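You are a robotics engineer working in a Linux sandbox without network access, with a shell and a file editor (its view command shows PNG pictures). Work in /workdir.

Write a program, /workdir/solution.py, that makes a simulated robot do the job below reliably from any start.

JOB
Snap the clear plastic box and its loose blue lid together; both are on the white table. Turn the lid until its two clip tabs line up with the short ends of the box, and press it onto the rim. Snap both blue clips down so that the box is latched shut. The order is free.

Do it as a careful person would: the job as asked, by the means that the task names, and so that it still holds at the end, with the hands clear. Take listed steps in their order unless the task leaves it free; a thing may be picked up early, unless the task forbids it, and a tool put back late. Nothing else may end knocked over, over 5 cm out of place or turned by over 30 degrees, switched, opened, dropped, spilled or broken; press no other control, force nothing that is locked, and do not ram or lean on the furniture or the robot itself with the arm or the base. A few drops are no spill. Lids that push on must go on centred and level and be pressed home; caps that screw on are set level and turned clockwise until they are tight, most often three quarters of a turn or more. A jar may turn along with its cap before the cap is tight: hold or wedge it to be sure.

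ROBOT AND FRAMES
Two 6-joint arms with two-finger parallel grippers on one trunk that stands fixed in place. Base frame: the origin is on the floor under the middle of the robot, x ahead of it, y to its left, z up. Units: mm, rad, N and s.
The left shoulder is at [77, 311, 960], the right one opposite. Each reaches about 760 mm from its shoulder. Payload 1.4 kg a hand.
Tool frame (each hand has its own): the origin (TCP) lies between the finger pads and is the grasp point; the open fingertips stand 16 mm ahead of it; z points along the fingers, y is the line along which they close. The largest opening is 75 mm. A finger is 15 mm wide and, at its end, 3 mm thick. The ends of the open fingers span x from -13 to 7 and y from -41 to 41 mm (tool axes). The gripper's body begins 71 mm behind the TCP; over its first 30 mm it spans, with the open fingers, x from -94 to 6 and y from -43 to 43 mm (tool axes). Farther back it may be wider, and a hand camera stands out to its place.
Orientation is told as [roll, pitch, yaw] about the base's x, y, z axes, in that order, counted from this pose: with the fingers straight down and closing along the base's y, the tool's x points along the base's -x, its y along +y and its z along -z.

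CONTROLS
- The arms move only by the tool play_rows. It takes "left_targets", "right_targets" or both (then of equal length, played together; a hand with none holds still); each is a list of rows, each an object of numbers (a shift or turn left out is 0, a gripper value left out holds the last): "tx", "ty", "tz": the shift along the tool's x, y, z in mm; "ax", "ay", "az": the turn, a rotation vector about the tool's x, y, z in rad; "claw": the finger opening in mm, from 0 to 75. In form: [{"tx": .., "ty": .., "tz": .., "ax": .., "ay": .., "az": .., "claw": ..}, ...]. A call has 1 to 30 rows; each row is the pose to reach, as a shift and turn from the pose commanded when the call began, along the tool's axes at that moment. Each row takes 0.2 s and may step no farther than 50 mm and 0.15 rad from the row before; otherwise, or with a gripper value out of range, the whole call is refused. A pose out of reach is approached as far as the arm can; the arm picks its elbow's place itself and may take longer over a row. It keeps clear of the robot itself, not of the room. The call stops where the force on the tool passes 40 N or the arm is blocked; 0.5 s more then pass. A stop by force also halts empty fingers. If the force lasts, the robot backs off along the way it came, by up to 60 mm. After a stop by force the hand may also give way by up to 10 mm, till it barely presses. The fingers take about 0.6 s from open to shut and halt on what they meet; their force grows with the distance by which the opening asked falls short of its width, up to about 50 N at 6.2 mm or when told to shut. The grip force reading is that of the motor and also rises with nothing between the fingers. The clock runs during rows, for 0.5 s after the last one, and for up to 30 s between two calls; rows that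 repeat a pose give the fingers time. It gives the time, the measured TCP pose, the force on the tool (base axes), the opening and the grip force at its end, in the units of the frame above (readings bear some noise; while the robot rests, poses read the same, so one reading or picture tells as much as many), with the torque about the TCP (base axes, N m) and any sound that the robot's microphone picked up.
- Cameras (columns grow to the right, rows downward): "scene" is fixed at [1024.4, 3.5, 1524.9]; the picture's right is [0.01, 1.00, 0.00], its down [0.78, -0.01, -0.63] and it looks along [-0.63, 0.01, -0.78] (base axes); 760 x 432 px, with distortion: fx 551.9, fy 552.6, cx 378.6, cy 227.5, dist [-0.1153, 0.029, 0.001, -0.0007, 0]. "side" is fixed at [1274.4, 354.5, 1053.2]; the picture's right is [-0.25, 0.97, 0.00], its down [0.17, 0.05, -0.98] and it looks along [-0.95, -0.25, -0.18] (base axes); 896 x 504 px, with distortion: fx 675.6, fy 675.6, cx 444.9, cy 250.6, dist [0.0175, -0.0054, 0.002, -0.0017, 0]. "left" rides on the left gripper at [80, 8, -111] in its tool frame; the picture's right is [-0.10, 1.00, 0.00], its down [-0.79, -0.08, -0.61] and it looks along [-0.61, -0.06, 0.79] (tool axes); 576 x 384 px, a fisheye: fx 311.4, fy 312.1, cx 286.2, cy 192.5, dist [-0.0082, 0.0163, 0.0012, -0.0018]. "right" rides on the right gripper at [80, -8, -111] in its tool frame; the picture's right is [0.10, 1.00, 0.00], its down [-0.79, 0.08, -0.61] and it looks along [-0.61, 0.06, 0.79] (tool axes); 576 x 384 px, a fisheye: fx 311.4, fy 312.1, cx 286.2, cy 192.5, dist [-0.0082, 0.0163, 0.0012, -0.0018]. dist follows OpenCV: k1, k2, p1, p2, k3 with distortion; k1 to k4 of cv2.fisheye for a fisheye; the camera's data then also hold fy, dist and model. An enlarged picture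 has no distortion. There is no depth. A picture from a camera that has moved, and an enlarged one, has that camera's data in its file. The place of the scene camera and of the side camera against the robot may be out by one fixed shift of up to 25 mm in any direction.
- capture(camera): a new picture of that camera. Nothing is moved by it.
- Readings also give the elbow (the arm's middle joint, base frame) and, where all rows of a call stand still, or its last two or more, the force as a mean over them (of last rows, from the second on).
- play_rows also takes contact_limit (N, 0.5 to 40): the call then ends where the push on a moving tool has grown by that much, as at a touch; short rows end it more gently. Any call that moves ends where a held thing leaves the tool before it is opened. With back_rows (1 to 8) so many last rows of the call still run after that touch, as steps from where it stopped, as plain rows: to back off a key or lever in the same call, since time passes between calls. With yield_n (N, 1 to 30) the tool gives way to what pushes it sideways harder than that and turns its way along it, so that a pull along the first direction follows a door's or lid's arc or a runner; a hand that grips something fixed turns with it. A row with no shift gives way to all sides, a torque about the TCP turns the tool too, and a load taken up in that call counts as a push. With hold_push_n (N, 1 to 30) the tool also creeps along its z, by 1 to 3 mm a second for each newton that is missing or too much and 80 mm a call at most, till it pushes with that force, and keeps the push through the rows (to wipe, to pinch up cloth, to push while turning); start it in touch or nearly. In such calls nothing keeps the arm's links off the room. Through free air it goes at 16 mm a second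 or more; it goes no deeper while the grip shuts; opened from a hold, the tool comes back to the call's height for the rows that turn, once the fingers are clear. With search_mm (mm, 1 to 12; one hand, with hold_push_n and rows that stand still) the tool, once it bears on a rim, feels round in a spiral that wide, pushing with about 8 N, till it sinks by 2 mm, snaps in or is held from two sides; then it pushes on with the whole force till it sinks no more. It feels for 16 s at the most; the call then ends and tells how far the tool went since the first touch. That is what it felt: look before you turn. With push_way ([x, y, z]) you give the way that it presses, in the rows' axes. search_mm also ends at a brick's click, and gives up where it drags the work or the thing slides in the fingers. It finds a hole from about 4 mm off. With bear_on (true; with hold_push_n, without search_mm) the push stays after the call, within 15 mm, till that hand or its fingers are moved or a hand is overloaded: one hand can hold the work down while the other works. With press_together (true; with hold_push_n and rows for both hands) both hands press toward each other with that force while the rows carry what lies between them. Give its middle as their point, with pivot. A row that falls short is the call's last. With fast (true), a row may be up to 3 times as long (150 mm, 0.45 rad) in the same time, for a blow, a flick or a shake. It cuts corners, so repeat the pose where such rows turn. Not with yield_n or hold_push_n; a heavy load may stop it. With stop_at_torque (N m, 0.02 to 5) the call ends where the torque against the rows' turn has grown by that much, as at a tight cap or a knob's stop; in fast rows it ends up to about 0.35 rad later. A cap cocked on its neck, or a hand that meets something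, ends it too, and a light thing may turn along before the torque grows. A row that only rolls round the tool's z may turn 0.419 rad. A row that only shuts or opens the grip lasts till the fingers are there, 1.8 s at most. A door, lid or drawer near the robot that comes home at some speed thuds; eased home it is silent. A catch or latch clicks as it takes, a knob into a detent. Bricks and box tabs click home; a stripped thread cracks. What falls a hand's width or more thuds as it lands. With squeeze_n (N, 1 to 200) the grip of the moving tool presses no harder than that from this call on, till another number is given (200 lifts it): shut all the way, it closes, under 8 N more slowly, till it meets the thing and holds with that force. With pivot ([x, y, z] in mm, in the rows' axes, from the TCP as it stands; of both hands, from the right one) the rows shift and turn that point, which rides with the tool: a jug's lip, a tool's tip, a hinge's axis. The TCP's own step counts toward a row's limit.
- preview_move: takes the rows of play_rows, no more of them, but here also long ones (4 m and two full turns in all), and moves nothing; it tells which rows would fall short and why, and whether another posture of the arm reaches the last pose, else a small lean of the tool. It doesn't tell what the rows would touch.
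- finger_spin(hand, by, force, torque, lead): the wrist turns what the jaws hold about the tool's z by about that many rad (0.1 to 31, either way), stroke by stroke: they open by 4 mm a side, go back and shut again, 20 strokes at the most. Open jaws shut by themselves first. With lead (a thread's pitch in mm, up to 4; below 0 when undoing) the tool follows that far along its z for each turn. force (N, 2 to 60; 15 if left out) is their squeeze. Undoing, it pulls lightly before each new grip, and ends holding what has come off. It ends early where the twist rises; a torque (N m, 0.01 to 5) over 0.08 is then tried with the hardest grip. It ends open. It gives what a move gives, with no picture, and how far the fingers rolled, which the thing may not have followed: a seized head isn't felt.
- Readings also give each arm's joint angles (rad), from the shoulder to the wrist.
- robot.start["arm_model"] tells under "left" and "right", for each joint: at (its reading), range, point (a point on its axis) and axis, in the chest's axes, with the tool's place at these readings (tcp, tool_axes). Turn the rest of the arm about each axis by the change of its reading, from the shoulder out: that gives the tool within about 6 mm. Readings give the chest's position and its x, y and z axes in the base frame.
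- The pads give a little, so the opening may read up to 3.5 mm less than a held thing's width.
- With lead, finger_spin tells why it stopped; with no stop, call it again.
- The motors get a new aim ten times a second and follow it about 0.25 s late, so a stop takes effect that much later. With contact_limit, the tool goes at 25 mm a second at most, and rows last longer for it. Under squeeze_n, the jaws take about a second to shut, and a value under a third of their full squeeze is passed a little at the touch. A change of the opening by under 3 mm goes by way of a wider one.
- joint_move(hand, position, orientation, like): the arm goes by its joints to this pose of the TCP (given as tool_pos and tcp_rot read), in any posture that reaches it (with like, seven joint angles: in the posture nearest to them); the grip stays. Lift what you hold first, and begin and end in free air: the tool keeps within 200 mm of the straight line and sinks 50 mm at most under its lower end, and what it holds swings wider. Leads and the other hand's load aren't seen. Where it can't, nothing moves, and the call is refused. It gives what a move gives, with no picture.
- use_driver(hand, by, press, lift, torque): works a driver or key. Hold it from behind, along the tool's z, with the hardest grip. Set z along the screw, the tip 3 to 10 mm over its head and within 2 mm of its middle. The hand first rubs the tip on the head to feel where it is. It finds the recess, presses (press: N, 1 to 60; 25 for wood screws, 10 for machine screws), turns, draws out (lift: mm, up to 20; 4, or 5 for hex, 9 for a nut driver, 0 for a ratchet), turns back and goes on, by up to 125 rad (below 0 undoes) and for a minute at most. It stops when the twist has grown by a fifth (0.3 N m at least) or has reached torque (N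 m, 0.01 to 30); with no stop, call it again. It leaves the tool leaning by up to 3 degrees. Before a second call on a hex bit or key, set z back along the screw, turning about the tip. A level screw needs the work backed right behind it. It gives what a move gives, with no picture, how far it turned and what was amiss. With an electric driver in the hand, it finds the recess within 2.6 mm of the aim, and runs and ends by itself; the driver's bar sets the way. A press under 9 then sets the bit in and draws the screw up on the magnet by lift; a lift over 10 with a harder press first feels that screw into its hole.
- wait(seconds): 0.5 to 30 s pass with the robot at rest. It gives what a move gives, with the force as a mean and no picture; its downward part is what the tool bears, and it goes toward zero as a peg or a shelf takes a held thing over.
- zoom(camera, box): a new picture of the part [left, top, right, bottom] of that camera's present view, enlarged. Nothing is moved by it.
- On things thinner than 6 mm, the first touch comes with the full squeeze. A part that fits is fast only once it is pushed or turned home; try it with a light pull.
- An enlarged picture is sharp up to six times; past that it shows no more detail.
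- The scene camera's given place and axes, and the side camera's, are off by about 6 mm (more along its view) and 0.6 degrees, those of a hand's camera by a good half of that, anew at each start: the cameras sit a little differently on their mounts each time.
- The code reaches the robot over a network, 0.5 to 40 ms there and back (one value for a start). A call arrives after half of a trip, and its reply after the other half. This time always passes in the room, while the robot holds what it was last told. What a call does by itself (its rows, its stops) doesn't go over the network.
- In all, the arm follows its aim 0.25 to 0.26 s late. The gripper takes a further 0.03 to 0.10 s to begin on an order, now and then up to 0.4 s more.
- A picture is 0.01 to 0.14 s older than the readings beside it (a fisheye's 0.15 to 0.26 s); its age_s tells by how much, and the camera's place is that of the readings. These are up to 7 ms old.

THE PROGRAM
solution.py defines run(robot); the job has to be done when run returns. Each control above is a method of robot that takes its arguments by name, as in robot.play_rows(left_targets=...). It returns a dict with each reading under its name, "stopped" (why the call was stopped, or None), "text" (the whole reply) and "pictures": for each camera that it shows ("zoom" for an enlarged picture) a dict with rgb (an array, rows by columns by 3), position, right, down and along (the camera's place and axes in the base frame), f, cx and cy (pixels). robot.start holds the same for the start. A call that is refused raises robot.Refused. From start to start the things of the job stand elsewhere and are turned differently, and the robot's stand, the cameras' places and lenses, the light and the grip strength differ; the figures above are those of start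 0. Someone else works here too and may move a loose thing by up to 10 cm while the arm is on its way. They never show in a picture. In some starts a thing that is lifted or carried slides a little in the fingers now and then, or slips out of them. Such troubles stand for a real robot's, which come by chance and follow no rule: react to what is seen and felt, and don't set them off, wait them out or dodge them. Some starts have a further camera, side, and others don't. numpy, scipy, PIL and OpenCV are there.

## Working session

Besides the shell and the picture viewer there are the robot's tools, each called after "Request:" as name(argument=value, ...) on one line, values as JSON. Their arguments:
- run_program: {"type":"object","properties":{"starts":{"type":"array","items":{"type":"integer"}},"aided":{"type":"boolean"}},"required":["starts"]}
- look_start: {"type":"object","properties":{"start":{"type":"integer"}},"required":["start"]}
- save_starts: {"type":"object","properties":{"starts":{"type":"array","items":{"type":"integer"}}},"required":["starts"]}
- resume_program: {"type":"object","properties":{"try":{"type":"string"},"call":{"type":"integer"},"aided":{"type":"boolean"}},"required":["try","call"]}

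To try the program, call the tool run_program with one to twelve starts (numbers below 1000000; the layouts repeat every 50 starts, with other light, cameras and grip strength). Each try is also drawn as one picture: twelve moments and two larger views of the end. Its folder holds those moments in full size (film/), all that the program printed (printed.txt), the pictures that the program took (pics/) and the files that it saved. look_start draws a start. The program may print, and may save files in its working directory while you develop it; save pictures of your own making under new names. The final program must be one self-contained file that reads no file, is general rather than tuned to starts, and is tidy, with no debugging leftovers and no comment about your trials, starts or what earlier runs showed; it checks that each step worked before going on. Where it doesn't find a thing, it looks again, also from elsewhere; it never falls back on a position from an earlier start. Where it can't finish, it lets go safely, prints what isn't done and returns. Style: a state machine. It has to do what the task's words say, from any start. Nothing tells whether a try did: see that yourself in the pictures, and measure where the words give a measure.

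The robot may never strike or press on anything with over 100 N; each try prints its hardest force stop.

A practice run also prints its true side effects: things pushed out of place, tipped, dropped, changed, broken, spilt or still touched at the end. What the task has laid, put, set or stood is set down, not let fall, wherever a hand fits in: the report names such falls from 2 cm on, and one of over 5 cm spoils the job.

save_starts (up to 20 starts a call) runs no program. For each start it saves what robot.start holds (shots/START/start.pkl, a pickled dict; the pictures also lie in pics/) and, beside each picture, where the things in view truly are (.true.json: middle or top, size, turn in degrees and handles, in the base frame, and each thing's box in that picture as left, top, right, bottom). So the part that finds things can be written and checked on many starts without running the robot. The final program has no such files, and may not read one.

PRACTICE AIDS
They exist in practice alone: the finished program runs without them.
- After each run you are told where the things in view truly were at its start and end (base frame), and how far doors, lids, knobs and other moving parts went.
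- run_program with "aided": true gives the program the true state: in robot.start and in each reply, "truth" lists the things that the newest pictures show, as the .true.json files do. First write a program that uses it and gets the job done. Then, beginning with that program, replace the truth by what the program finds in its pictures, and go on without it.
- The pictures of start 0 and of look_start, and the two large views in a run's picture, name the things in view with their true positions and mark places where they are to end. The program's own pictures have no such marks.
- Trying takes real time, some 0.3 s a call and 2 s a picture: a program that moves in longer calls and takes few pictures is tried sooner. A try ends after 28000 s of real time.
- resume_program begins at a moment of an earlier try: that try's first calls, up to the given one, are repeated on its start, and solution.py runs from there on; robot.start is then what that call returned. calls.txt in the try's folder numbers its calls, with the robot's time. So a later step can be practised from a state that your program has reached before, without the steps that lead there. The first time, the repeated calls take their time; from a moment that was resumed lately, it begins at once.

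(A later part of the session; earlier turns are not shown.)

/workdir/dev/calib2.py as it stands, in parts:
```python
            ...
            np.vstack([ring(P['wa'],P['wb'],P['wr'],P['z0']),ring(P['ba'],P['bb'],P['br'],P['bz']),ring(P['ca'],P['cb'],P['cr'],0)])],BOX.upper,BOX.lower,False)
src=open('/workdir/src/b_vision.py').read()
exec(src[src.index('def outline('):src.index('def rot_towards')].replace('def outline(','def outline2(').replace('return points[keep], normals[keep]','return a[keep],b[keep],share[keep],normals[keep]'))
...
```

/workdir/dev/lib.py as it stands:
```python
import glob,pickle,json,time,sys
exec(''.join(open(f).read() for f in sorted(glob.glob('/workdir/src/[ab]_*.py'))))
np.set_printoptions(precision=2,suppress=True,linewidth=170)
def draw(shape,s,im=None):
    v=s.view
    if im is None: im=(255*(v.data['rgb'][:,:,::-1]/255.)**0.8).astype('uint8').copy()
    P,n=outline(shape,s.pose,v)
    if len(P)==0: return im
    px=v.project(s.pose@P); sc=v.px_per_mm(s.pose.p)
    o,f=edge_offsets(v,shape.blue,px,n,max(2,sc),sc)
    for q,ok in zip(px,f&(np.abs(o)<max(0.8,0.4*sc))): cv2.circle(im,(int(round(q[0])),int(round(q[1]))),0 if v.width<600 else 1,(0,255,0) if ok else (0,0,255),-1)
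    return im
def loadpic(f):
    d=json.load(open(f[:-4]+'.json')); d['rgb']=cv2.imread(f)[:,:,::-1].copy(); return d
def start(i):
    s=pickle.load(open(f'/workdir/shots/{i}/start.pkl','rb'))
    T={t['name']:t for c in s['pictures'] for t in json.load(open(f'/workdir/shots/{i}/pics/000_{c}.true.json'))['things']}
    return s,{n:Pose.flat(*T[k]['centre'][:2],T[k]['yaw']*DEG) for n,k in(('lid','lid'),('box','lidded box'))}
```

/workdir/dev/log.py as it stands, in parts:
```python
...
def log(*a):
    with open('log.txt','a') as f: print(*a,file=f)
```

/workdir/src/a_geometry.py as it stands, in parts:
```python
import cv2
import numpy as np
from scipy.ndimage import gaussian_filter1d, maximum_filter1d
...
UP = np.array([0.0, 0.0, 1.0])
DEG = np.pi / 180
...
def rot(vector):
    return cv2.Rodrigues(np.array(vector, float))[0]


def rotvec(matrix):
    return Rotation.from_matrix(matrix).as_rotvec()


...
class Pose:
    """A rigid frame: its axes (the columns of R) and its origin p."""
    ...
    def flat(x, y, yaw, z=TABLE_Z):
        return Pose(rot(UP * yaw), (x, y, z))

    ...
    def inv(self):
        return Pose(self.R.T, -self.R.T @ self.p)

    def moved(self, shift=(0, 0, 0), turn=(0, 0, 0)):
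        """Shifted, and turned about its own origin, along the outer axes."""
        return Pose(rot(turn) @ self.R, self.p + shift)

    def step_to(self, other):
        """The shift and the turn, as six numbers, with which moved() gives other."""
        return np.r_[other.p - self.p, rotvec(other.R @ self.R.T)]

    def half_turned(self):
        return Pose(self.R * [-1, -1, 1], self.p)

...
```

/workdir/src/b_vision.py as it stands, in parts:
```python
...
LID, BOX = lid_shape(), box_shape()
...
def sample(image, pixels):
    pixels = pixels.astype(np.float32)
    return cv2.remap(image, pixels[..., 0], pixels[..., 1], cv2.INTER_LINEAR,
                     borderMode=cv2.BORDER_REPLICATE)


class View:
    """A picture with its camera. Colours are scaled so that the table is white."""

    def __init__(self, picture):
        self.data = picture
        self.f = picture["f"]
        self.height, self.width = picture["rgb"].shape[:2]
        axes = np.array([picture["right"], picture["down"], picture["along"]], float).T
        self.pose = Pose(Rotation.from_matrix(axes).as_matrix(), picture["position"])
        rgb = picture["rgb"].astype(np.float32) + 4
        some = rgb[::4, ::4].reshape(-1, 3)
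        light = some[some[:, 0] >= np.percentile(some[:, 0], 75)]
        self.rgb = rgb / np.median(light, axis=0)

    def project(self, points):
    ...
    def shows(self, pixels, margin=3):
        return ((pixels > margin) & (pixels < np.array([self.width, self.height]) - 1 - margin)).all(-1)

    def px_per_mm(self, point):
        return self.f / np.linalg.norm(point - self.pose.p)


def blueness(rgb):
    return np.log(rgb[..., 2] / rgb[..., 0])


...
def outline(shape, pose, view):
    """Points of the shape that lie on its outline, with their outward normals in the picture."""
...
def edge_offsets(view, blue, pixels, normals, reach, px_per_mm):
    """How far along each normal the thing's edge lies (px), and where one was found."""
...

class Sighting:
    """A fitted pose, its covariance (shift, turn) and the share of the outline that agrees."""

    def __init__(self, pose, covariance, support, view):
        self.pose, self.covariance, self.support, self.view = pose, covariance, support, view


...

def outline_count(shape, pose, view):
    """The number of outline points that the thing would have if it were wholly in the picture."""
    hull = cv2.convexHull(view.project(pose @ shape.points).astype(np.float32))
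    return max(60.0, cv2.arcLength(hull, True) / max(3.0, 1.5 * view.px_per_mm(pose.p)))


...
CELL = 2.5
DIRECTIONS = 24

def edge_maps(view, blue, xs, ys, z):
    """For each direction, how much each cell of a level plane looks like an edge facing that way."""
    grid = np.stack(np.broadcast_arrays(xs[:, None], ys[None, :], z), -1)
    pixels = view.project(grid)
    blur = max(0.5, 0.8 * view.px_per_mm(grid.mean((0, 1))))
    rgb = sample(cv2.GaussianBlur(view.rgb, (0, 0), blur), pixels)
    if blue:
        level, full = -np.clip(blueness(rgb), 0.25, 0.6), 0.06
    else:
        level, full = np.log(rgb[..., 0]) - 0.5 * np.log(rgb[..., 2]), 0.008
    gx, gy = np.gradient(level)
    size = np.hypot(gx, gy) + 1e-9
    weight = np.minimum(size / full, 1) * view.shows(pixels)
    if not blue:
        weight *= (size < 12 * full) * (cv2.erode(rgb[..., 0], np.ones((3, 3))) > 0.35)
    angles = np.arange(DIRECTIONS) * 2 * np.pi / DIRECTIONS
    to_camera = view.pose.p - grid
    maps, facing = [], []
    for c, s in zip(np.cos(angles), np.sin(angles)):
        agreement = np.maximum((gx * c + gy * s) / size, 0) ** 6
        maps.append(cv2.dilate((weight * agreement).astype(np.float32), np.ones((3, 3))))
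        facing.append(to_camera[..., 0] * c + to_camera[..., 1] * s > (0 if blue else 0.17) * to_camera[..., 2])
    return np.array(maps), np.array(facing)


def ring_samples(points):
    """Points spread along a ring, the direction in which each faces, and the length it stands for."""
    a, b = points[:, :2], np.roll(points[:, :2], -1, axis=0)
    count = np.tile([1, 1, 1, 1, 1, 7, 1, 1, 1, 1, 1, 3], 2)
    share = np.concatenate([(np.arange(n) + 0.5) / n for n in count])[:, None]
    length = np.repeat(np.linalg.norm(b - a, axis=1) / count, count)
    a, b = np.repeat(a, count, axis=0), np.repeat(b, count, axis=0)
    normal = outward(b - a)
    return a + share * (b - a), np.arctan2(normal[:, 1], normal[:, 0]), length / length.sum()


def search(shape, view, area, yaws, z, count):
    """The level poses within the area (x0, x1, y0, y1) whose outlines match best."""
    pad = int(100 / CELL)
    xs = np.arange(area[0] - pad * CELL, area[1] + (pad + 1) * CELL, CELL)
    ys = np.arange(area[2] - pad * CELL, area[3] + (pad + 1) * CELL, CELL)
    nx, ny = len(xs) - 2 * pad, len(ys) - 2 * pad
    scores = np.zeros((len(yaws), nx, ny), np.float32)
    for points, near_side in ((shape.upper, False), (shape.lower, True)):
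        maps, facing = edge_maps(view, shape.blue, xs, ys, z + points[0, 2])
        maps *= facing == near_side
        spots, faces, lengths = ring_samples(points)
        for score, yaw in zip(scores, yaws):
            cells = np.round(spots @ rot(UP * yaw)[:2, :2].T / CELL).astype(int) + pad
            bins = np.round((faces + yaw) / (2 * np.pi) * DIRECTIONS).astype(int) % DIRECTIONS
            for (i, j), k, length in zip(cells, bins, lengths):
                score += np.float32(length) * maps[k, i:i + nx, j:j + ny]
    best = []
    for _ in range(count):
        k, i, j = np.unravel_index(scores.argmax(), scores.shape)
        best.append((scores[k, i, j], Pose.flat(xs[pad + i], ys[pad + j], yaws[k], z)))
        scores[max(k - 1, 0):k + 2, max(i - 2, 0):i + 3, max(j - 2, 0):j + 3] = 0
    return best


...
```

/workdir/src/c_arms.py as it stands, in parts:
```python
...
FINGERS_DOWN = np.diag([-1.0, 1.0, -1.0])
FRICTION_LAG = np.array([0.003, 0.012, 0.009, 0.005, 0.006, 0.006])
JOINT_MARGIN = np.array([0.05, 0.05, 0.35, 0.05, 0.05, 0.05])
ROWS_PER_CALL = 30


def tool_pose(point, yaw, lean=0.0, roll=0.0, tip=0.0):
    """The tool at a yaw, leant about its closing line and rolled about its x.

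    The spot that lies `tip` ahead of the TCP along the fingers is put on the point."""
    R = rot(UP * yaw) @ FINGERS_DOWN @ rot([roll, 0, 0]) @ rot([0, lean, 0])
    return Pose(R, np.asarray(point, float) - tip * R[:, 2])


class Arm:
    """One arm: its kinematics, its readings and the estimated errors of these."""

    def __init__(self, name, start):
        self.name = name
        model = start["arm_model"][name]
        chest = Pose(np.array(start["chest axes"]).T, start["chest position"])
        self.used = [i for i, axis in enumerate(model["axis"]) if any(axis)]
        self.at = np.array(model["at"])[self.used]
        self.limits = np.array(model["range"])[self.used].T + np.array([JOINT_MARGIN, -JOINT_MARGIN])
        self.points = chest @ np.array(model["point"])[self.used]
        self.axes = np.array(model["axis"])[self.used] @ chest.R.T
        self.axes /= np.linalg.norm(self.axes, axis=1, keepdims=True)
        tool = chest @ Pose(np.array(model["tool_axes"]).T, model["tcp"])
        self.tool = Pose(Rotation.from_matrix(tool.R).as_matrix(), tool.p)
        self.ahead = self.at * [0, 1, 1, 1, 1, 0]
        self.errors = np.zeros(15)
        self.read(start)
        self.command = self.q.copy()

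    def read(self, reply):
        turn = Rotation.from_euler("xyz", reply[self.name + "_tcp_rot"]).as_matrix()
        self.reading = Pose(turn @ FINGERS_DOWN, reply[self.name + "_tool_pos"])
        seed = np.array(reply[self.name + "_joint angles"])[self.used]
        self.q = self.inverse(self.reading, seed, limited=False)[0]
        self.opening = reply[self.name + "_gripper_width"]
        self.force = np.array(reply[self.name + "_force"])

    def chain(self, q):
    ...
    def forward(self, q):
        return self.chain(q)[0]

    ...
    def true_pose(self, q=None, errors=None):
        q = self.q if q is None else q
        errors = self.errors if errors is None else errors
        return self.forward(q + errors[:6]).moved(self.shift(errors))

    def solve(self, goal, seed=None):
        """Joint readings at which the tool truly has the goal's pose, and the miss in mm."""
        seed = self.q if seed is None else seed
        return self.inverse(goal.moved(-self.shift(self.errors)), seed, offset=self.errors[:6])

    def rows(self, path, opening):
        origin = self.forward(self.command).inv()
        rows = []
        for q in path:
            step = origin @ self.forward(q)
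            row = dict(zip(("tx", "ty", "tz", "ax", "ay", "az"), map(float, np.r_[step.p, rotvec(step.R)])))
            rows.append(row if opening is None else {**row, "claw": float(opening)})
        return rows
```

```bash
cd /workdir && cp -r src src_v0 && python3 - <<'EOF'
s=open('src/b_vision.py').read()
a=s.index('class Sighting:'); b=s.index('def outline_count(')
s=s[:a]+'''def hidden(view, blue, pixels, normals):
    """Which outline points lie behind a hand, or behind the lid if they are the box's."""
    beside = sample(view.rgb, pixels[:, None] + np.array([-3.0, 3.0])[:, None] * normals[:, None])
    dark, bluish = beside[..., 0] < 0.4, blueness(beside) > 0.3
    return (dark & ~bluish if blue else dark | bluish).any(1)


class Sighting:
    """A fitted pose with its covariance (shift, turn).

    The support is the share of the whole outline that lies on an edge in the picture,
    the purity that of the part which is in sight."""

    def __init__(self, pose, covariance=None, support=0.0, purity=0.0):
        self.pose, self.covariance, self.support, self.purity = pose, covariance, support, purity


WEAK_PRIOR = np.diag(1 / np.array([50, 50, 50, 0.3, 0.3, 0.3]) ** 2)


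def fit(shape, view, guess, spread, reach_mm=(7, 5, 4, 3, 2, 1.5, 1, 1)):
    """Pulls the shape's outline onto the picture's edges, from a guess with that covariance."""
    pose, prior = guess, np.linalg.inv(spread)
    nudges = np.diag([0.1] * 3 + [0.001] * 3)
    for reach in reach_mm:
        points, normals = outline(shape, pose, view)
        if len(points) < 20:
            return Sighting(guess)
        scale = view.px_per_mm(pose.p)
        reach = max(2.0, reach * scale)
        pixels = view.project(pose @ points)
        offsets, found = edge_offsets(view, shape.blue, pixels, normals, reach, scale)
        slope = np.array([((view.project(pose.moved(n[:3], n[3:]) @ points) - pixels) * normals).sum(1)
                          / n.sum() for n in nudges]).T
        step, pull = np.zeros(6), prior @ pose.step_to(guess)
        for width in reach * np.array([1, 0.7, 0.5, 0.35, 0.25, 0.25]):
            weight = found / (1 + ((offsets - slope @ step) / width) ** 2) ** 2 / (2 * width) ** 2
            information = slope.T @ (weight[:, None] * slope)
            step = np.linalg.solve(information + prior, slope.T @ (weight * offsets) + pull)
        pose = pose.moved(step[:3], step[3:])
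    misses = offsets - slope @ step
    agrees = found & (np.abs(misses) < max(0.8, 0.4 * scale))
    in_sight = agrees | ~hidden(view, shape.blue, pixels, normals)
    covariance = np.linalg.inv(information + WEAK_PRIOR)
    step = covariance @ slope.T @ (weight * misses)
    return Sighting(pose.moved(step[:3], step[3:]), covariance,
                    agrees.sum() / outline_count(shape, pose, view), agrees.sum() / max(in_sight.sum(), 1))


'''+s[b:]
a=s.index('def edge_maps(')
s=s[:a]+'''def edge_maps(view, blue, plane, steps, z):
    """For each direction, how much each cell of a plane looks like an edge facing that way."""
    grid = np.stack(np.broadcast_arrays(steps[:, None], steps[None, :], z), -1)
    pixels = view.project(plane @ grid)
    blur = max(0.5, 0.8 * view.px_per_mm(plane.p))
    rgb = sample(cv2.GaussianBlur(view.rgb, (0, 0), blur), pixels)
    if blue:
        level, full = -np.clip(blueness(rgb), 0.25, 0.6), 0.06
    else:
        level, full = np.log(rgb[..., 0]) - 0.5 * np.log(rgb[..., 2]), 0.008
    gx, gy = np.gradient(level)
    size = np.hypot(gx, gy) + 1e-9
    weight = np.minimum(size / full, 1) * view.shows(pixels)
    if not blue:
        weight *= (size < 12 * full) * (cv2.erode(rgb[..., 0], np.ones((3, 3))) > 0.35)
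    angles = np.arange(DIRECTIONS) * 2 * np.pi / DIRECTIONS
    to_camera = plane.inv() @ view.pose.p - grid
    maps, facing = [], []
    for c, s in zip(np.cos(angles), np.sin(angles)):
        agreement = np.maximum((gx * c + gy * s) / size, 0) ** 6
        maps.append(cv2.dilate((weight * agreement).astype(np.float32), np.ones((3, 3))))
        facing.append(to_camera[..., 0] * c + to_camera[..., 1] * s > (0 if blue else 0.17) * to_camera[..., 2])
    return np.array(maps), np.array(facing)


'''+s[s.index('def ring_samples('):s.index('def search(')]+'''def search(shape, view, plane, radius, yaw_range, count):
    """The poses in a plane, near its origin and its yaw, whose outlines match best."""
    pad, half = int(100 / CELL), int(radius / CELL)
    steps, size = np.arange(-half - pad, half + pad + 1) * CELL, 2 * half + 1
    yaws = np.arange(-12, 12) * 7.5 * DEG
    yaws = yaws[np.abs(yaws) <= yaw_range]
    scores = np.zeros((len(yaws), size, size), np.float32)
    for points, near_side in ((shape.upper, False), (shape.lower, True)):
        maps, facing = edge_maps(view, shape.blue, plane, steps, points[0, 2])
        maps *= facing == near_side
        spots, faces, lengths = ring_samples(points)
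        for score, yaw in zip(scores, yaws):
            cells = np.round(spots @ rot(UP * yaw)[:2, :2].T / CELL).astype(int) + pad
            bins = np.round((faces + yaw) / (2 * np.pi) * DIRECTIONS).astype(int) % DIRECTIONS
            for (i, j), k, length in zip(cells, bins, lengths):
                score += np.float32(length) * maps[k, i:i + size, j:j + size]
    best = []
    for _ in range(count):
        k, i, j = np.unravel_index(scores.argmax(), scores.shape)
        best.append((scores[k, i, j], plane @ Pose.flat(steps[pad + i], steps[pad + j], yaws[k], 0)))
        scores[max(k - 1, 0):k + 2, max(i - 2, 0):i + 3, max(j - 2, 0):j + 3] = 0
    return best


LEAST_SPREAD = np.diag(np.array([3, 3, 2, 1 * DEG, 1 * DEG, 3 * DEG]) ** 2)


def find(shape, view, expected, spread, radius=0.0):
    """The best sighting round a pose with that covariance, or, turned any way, within the radius."""
    sigma = np.sqrt(np.diag(spread))
    yaw_range = np.pi if radius else 3 * sigma[5] + 4 * DEG
    radius = max(radius, min(2 * sigma[:2].max(), 80) + 10)
    weights = np.array([0, 0, 1 / 25, 1 / (3 * DEG), 1 / (3 * DEG), 0])
    values, vectors = np.linalg.eigh(spread * np.outer(weights, weights))
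    doubt = spread @ (weights * vectors[:, -1]) / values[-1]
    most = int(min(2.2 * np.sqrt(values[-1]), 4))
    planes = [expected.moved(k * doubt[:3], k * doubt[3:]) for k in range(-most, most + 1)]
    candidates = sorted((c for plane in planes for c in search(shape, view, plane, radius, yaw_range, 4)),
                        key=lambda c: -c[0])[:4 if radius > 25 else 1]
    sightings = [fit(shape, view, pose, spread + LEAST_SPREAD) for _, pose in candidates]
    sightings.append(fit(shape, view, expected, spread + LEAST_SPREAD / 4, (3, 2, 1.5, 1, 1)))
    return max(sightings, key=lambda sighting: sighting.support)


'''
s=s.replace('''        self.pose = Pose(Rotation.from_matrix(axes).as_matrix(), picture["position"])
''','''        self.pose = self.given = Pose(Rotation.from_matrix(axes).as_matrix(), picture["position"])
''').replace('''    def __init__(self, picture):
        self.data = picture
''','''    def __init__(self, camera, picture):
        self.camera, self.data = camera, picture
''')
open('src/b_vision.py','w').write(s)

s=open('src/c_arms.py').read()
s=s.replace('ROWS_PER_CALL = 30\n','STIFFNESS = np.array([80e3, 80e3, 80e3, 10e3, 10e3, 10e3])\nROWS_PER_CALL = 30\nFINGERTIP = 15.0\n')
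s=s[:s.index('def tool_pose(')]+'''def tool_pose(point, yaw, lean=0.0, roll=0.0):
    """The tool with its fingertips on the point: at a yaw, rolled about its x, leant about its y."""
    R = rot(UP * yaw) @ FINGERS_DOWN @ rot([roll, 0, 0]) @ rot([0, lean, 0])
    return Pose(R, np.asarray(point, float) - FINGERTIP * R[:, 2])


'''+s[s.index('class Arm:'):s.index('    def rows(')]+'''    def slack(self, q):
        """How far the joints are from their limits."""
        return min((q - self.limits[0]).min(), (self.limits[1] - q).min())

    def reachable(self, pose):
        """The pose, drawn toward the shoulder until the arm can take it."""
        inward = (self.points[0] - pose.p) * [1, 1, 0]
        for share in np.linspace(0, 0.4, 14):
            q, miss = self.solve(pose.moved(share * inward))
            if miss < 1:
                break
        return q

    def line(self, goal, count, start=None):
        """Joint readings along a straight line of the tool, from the start or from its last aim."""
        path = [self.aim if start is None else start]
        origin = self.true_pose(path[0])
        step = origin.step_to(goal)
        for share in np.arange(1, count + 1) / count:
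            path.append(self.solve(origin.moved(share * step[:3], share * step[3:]), path[-1])[0])
        return path[1:]

    def deflection(self, q, force):
        """By how much the soft joints must be led for the fingertips to push with that force."""
        pose, axes, points = self.chain(q)
        return np.cross(axes, pose @ (UP * FINGERTIP) - points) @ force / STIFFNESS

    def correction(self, q):
        """The command that takes the joints from where they have stuck to q."""
        error, lag = q - self.q, self.command - self.q
        onward = np.where(lag * error > 0, self.command + error, q + 0.7 * FRICTION_LAG * np.sign(error))
        return np.where(np.abs(error) < 0.12 * FRICTION_LAG, q + 0.5 * lag, onward)

    def rows(self, commands, opening):
        origin = self.forward(self.command).inv()
        rows = []
        for q in commands:
            step = origin @ self.forward(q)
            row = dict(zip(("tx", "ty", "tz", "ax", "ay", "az"), map(float, np.r_[step.p, rotvec(step.R)])))
            rows.append(row if opening is None else {**row, "claw": float(opening)})
        return rows


class Blocked(Exception):
    """A move was stopped or fell short."""


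class Hands:
    """Moves the two arms and keeps their readings and the sounds that were heard."""

    def __init__(self, robot):
        self.robot = robot
        self.left, self.right = self.arms = Arm("left", robot.start), Arm("right", robot.start)
        self.sounds = []

    def take(self, reply):
        for arm in self.arms:
            arm.read(reply)
        self.sounds += re.findall(r"\\w+", str(reply.get("heard") or ""))
        return reply

    def pause(self):
        self.take(self.robot.wait(seconds=0.5))

    def swing(self, arm, q):
        """A move by the joints, after which the arm's commanded pose is known exactly."""
        pose = arm.forward(q)
        angles = Rotation.from_matrix(pose.R @ FINGERS_DOWN).as_euler("xyz")
        self.take(self.robot.joint_move(hand=arm.name, position=pose.p.tolist(), orientation=angles.tolist()))
        arm.aim = arm.command = q

    def play(self, commands, opening=None, step=40.0, **options):
        """Plays each arm's list of joint commands, in rows of at most that many mm."""
        arms = list(commands)
        corners = np.array([[arm.command] + list(commands[arm]) for arm in arms]).swapaxes(0, 1)
        rows = []
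        for before, after in zip(corners, corners[1:]):
            count = 1 + int(max(np.abs(b - a) @ JOINT_LEVERS for a, b in zip(before, after)) / step)
            rows += [before + (after - before) * (k + 1) / count for k in range(count)]
        for first in range(0, len(rows), ROWS_PER_CALL):
            part = np.array(rows[first:first + ROWS_PER_CALL]).swapaxes(0, 1)
            targets = {arm.name + "_targets": arm.rows(own, opening) for arm, own in zip(arms, part)}
            reply = self.take(self.robot.play_rows(**targets, **options))
            for arm, own in zip(arms, part):
                arm.command = own[-1]
            if reply["stopped"] or "out of reach" in reply["text"]:
                for arm in arms:
                    arm.aim = arm.command = arm.q
                raise Blocked(reply["stopped"] or "a pose was out of reach")

    def follow(self, paths, opening=None, step=40.0, forces=None):
        """Follows each arm's joint path, leading the joints by their friction and by a force to push with."""
        commands = {}
        for arm, path in paths.items():
            motion = np.diff([arm.aim] + list(path), axis=0)
            lead = 0.8 * FRICTION_LAG * np.tanh(motion / (0.02 * np.abs(motion).max(1, keepdims=True) + 1e-4))
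            if forces:
                lead += np.outer(np.arange(1, len(path) + 1) / len(path), arm.deflection(path[-1], forces[arm]))
            commands[arm] = np.clip(path + lead, *(arm.limits + [-0.8 * JOINT_MARGIN, 0.8 * JOINT_MARGIN]))
            arm.aim = path[-1]
        self.play(commands, opening, step)

    def glide(self, goals, opening=None, step=20.0, forces=None):
        """Takes each arm's tool to its goal in a straight line."""
        ways = [arm.true_pose(arm.aim).step_to(goal) for arm, goal in goals.items()]
        count = 1 + int(max(np.linalg.norm(way * [1, 1, 1, 200, 200, 200]) for way in ways) / step)
        self.follow({arm: arm.line(goal, count) for arm, goal in goals.items()}, opening, forces=forces)

    def settle(self, arm, goal, tries=4, tolerance=(1.0, 1.5)):
        """Works the tool onto the goal, against the joints' friction."""
        arm.aim = arm.solve(goal)[0]
        for _ in range(tries):
            miss = arm.true_pose().p - goal.p
            if np.linalg.norm(miss[:2]) < tolerance[0] and abs(miss[2]) < tolerance[1]:
                break
            self.play({arm: [arm.correction(arm.aim)] * 2})

    def relax(self, arm):
        """Takes the push off the tool."""
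        arm.aim = arm.q
        self.play({arm: [arm.q] * 2}, step=15.0)

    def grip(self, arm, opening, **options):
        self.play({arm: [arm.command] * 2}, opening, **options)


'''
s=s.replace("        self.command = self.q.copy()\n","        self.aim = self.command = self.q\n")
s=s.replace("ROWS_PER_CALL = 30\n","JOINT_LEVERS = np.array([700, 700, 550, 300, 300, 300])\nROWS_PER_CALL = 30\n")
open('src/c_arms.py','w').write(s)
s=open('src/a_geometry.py').read()
s=s.replace("import cv2\n","import re\n\nimport cv2\n",1)
open('src/a_geometry.py','w').write(s)
EOF
cat > src/d_world.py <<'EOF'
# ---------------------------------------------------------------- what is where

ARM_SIGMA = np.r_[np.array([1, 1.5, 1.5, 6, 3, 3]) * DEG, [10] * 3, [3] * 3, [0.4 * DEG] * 3]
ARM_DRIFT = np.r_[np.array([0.05, 0.1, 0.1, 0.3, 0.3, 0.2]) * DEG, [0.7] * 3, [0] * 6]
CAMERA_SIGMA = np.r_[[16] * 3, [0.6 * DEG] * 3]
ON_TABLE = np.array([100, 100, 0.3, 0.15 * DEG, 0.15 * DEG, 1.0])
ANYHOW = np.array([100, 100, 50, 0.5, 0.5, 1.0])
GATE = 35.0


class World:
    """A Kalman filter over the errors of the arms and the cameras and the poses of the two things.

    Each sighting of a thing thus also calibrates the camera, and the arm that carries it."""

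    BLOCKS = {"left": slice(0, 15), "right": slice(15, 30), "scene": slice(30, 36), "side": slice(36, 42),
              "lid": slice(42, 48), "box": slice(48, 54)}

    def __init__(self, arms):
        self.arms = {arm.name: arm for arm in arms}
        self.postures = {arm.name: arm.q for arm in arms}
        self.sigma = np.r_[ARM_SIGMA, ARM_SIGMA, CAMERA_SIGMA, CAMERA_SIGMA, ON_TABLE, ON_TABLE]
        self.state, self.covariance = np.zeros(54), np.diag(self.sigma ** 2)
        self.anchors, self.holders = {}, {}

    def place(self, name, pose, sigma, holder=None):
        """Begins the thing's estimate anew; a held thing rides with its holder's tool."""
        block = self.BLOCKS[name]
        self.anchors[name] = holder.true_pose().inv() @ pose if holder else pose
        self.holders[name] = holder
        self.state[block] = self.covariance[block] = self.covariance[:, block] = 0
        self.loosen(name, sigma)

    def loosen(self, name, sigma):
        block = self.BLOCKS[name]
        self.covariance[block, block] += np.diag(np.square(sigma))

    def drift(self):
        """An arm's errors change as it moves."""
        for name, arm in self.arms.items():
            self.loosen(name, ARM_DRIFT * np.sqrt(np.linalg.norm(arm.q - self.postures[name]) + 0.02))
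            self.postures[name] = arm.q

    def pose(self, name, state=None):
        state = self.state if state is None else state
        own, holder = state[self.BLOCKS[name]], self.holders[name]
        pose = self.anchors[name].moved(own[:3], own[3:])
        return holder.true_pose(errors=state[self.BLOCKS[holder.name]]) @ pose if holder else pose

    def camera(self, view, state=None):
        own = (self.state if state is None else state)[self.BLOCKS[view.camera]]
        arm = self.arms.get(view.camera)
        if arm is None:
            return view.given.moved(own[:3], own[3:])
        return arm.true_pose(errors=own) @ (arm.reading.inv() @ view.given).moved(own[9:12], own[12:])

    def expect(self, name, view, state=None):
        """Where the thing should be seen, and how that depends on the state."""
        def seen(x):
            return view.pose @ self.camera(view, x).inv() @ self.pose(name, x)

        state = self.state if state is None else state
        pose, slope = seen(state), np.zeros((6, len(state)))
        holder = self.holders[name]
        for part in {name, view.camera, holder.name if holder else name}:
            for i in range(len(state))[self.BLOCKS[part]]:
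                nudge = 1e-3 * self.sigma[i]
                slope[:, i] = pose.step_to(seen(state + nudge * np.eye(len(state))[i])) / nudge
        return pose, slope

    def absorb(self, name, view, sighting):
        """Takes the sighting in, unless it contradicts what is known."""
        ray = sighting.pose.p - view.pose.p
        noise = sighting.covariance + np.diag([0.3] * 3 + [0.25 * DEG] * 3) ** 2
        noise[:3, :3] += 0.004 ** 2 * np.outer(ray, ray)
        state = self.state
        for _ in range(3):
            pose, slope = self.expect(name, view, state)
            measured = min(sighting.pose, sighting.pose.half_turned(), key=lambda p: -p.R[:, 0] @ pose.R[:, 0])
            surprise = pose.step_to(measured) + slope @ (state - self.state)
            weight = np.linalg.inv(slope @ self.covariance @ slope.T + noise)
            gain = self.covariance @ slope.T @ weight
            state = self.state + gain @ surprise
        self.misfit = surprise @ weight @ surprise
        if self.misfit > GATE:
            return False
        self.state = state
        self.covariance -= gain @ slope @ self.covariance
        self.covariance = (self.covariance + self.covariance.T) / 2
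        for arm in self.arms.values():
            arm.errors = state[self.BLOCKS[arm.name]].copy()
        return True


EOF
sed -i 's/\[ab\]_\*/[abcd]_*/; s/View(/View(/' dev/lib.py
cat > /tmp/t.py <<'EOF'
exec(open('/workdir/dev/lib.py').read())
for i in range(0,35,2):
    s,T=start(i); arms=[Arm(n,s) for n in('left','right')]; w=World(arms); out=[]
    t=time.time()
    for name,shape in(('lid',LID),('box',BOX)):
        w.place(name,Pose.flat(530,100,0),ON_TABLE*[.01,.01,1,1,1,.01])
        first=True
        for c in('scene','side','left','right'):
            v=View(c,s['pictures'][c]); v.pose=w.camera(v)
            e,J=w.expect(name,v); S=J@w.covariance@J.T
            g=find(shape,v,e,S,330 if first else 0)
            if first: w.place(name,Pose.flat(*g.pose.p[:2],g.pose.yaw),ON_TABLE); first=False
            ok=g.support>0.3 and w.absorb(name,v,g)
            out.append(f'{c[:2]} {g.support:.2f}/{g.purity:.2f} '+(f'{w.misfit:.0f}' if g.support>0.3 else '-'))
    print(i,' | '.join(out),[np.round(w.pose(n).p-T[n].p)[:2].tolist() for n in('lid','box')],f'{time.time()-t:.1f}s')
EOF
python3 /tmp/t.py
```

```text
0 sc 1.05/0.94 1 | si 1.10/0.99 0 | le 1.07/0.99 2 | ri 0.59/0.94 3 | sc 1.02/0.98 0 | si 0.79/0.94 1 | le 0.41/1.00 1 | ri 0.50/0.76 0 [[-2.0, -1.0], [-2.0, -1.0]] 12.6s
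2 sc 1.02/0.98 0 | si 1.10/1.00 1 | le 0.50/0.48 3 | ri 0.93/0.90 2 | sc 0.73/0.95 1 | si 0.99/0.96 0 | le 0.71/0.95 2 | ri 0.52/0.85 2 [[-4.0, -8.0], [-4.0, -7.0]] 13.1s
4 sc 0.94/0.89 0 | si 0.95/0.88 2 | le 1.11/1.00 3 | ri 0.69/0.96 1 | sc 1.00/0.97 0 | si 0.85/0.98 1 | le 0.27/1.00 - | ri 0.77/0.95 1 [[11.0, -4.0], [11.0, -3.0]] 12.2s
6 sc 1.09/0.98 0 | si 1.01/0.93 0 | le 1.09/1.00 2 | ri 0.66/0.79 1 | sc 0.85/0.99 2 | si 0.77/0.98 1 | le 0.79/0.99 2 | ri 0.98/1.00 1 [[6.0, 5.0], [4.0, 5.0]] 12.3s
8 sc 1.08/1.00 0 | si 1.01/0.97 1 | le 0.54/1.00 6 | ri 0.80/0.96 2 | sc 0.86/1.00 1 | si 0.96/0.94 1 | le 0.43/1.00 2 | ri 0.93/0.90 1 [[1.0, 5.0], [-2.0, 7.0]] 12.8s
10 sc 1.00/0.97 0 | si 0.89/0.81 0 | le 0.61/0.76 18 | ri 0.87/0.95 1 | sc 1.03/1.00 1 | si 0.86/0.99 1 | le 0.37/0.84 8 | ri 0.00/0.00 - [[5.0, -6.0], [5.0, -6.0]] 11.9s
12 sc 0.98/0.97 1 | si 1.09/0.97 0 | le 1.06/1.00 1 | ri 0.82/0.95 0 | sc 0.98/0.98 0 | si 0.70/0.94 1 | le 0.19/0.93 - | ri 0.42/1.00 0 [[2.0, -5.0], [2.0, -4.0]] 12.5s
14 sc 1.05/1.00 0 | si 0.97/0.93 0 | le 1.05/1.00 2 | ri 0.75/0.95 1 | sc 0.98/0.99 1 | si 1.00/0.99 1 | le 0.31/0.97 1 | ri 0.66/0.94 1 [[5.0, -9.0], [6.0, -8.0]] 13.9s
16 sc 0.91/0.90 1 | si 1.05/0.99 0 | le 0.47/0.75 2 | ri 0.79/0.95 3 | sc 1.01/1.00 1 | si 0.93/0.98 1 | le 0.71/1.00 2 | ri 0.16/0.57 - [[-2.0, -10.0], [-1.0, -10.0]] 13.7s
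18 sc 1.03/1.00 1 | si 0.97/0.89 1 | le 1.09/1.00 1 | ri 0.86/0.88 2 | sc 0.93/0.93 0 | si 0.82/0.93 1 | le 0.35/0.96 1 | ri 0.50/0.98 1 [[4.0, -1.0], [4.0, -0.0]] 13.4s
20 sc 0.99/1.00 0 | si 1.01/0.99 0 | le 0.49/0.55 4 | ri 0.74/0.95 1 | sc 1.03/0.98 2 | si 0.91/0.91 2 | le 0.58/1.00 1 | ri 0.75/0.99 2 [[5.0, -5.0], [5.0, -5.0]] 12.0s
22 sc 0.98/0.93 0 | si 1.08/0.99 1 | le 1.01/0.97 0 | ri 0.71/0.93 1 | sc 0.90/0.87 1 | si 0.92/0.89 1 | le 0.78/0.94 2 | ri 0.81/0.96 1 [[5.0, -3.0], [5.0, -2.0]] 12.3s
24 sc 0.96/0.96 1 | si 0.99/0.99 1 | le 0.95/0.97 1 | ri 0.73/0.91 2 | sc 1.05/1.00 1 | si 0.90/1.00 2 | le 0.98/0.95 3 | ri 0.55/1.00 1 [[4.0, -6.0], [4.0, -5.0]] 12.3s
26 sc 1.10/1.00 0 | si 0.76/0.83 0 | le 0.85/0.99 1 | ri 0.60/0.84 2 | sc 0.98/0.96 1 | si 1.01/0.98 1 | le 0.91/1.00 1 | ri 0.97/1.00 0 [[4.0, -6.0], [5.0, -5.0]] 11.3s
28 sc 0.98/0.93 0 | si 1.11/1.00 0 | le 1.00/1.00 0 | ri 0.87/0.94 1 | sc 0.99/1.00 1 | si 0.73/0.87 2 | le 0.34/0.97 1 | ri 0.86/0.99 1 [[6.0, 2.0], [4.0, 3.0]] 12.0s
30 sc 0.98/0.94 0 | si 0.97/0.89 1 | le 0.83/0.90 1 | ri 0.81/0.94 2 | sc 0.96/0.93 1 | si 0.87/0.98 1 | le 0.99/1.00 2 | ri 1.05/1.00 1 [[4.0, -13.0], [5.0, -12.0]] 12.2s
32 sc 1.04/0.96 0 | si 0.96/0.97 0 | le 0.54/0.74 1 | ri 0.77/0.95 1 | sc 0.79/0.89 2 | si 0.93/0.99 1 | le 0.73/0.97 1 | ri 0.45/0.98 1 [[-2.0, 3.0], [-2.0, 3.0]] 13.5s
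34 sc 1.05/0.99 0 | si 0.95/0.93 0 | le 1.07/0.97 1 | ri 0.70/0.94 1 | sc 0.92/0.97 1 | si 0.99/0.97 1 | le 0.30/0.89 2 | ri 0.44/1.00 0 [[-2.0, -6.0], [-3.0, -5.0]] 13.4s
```

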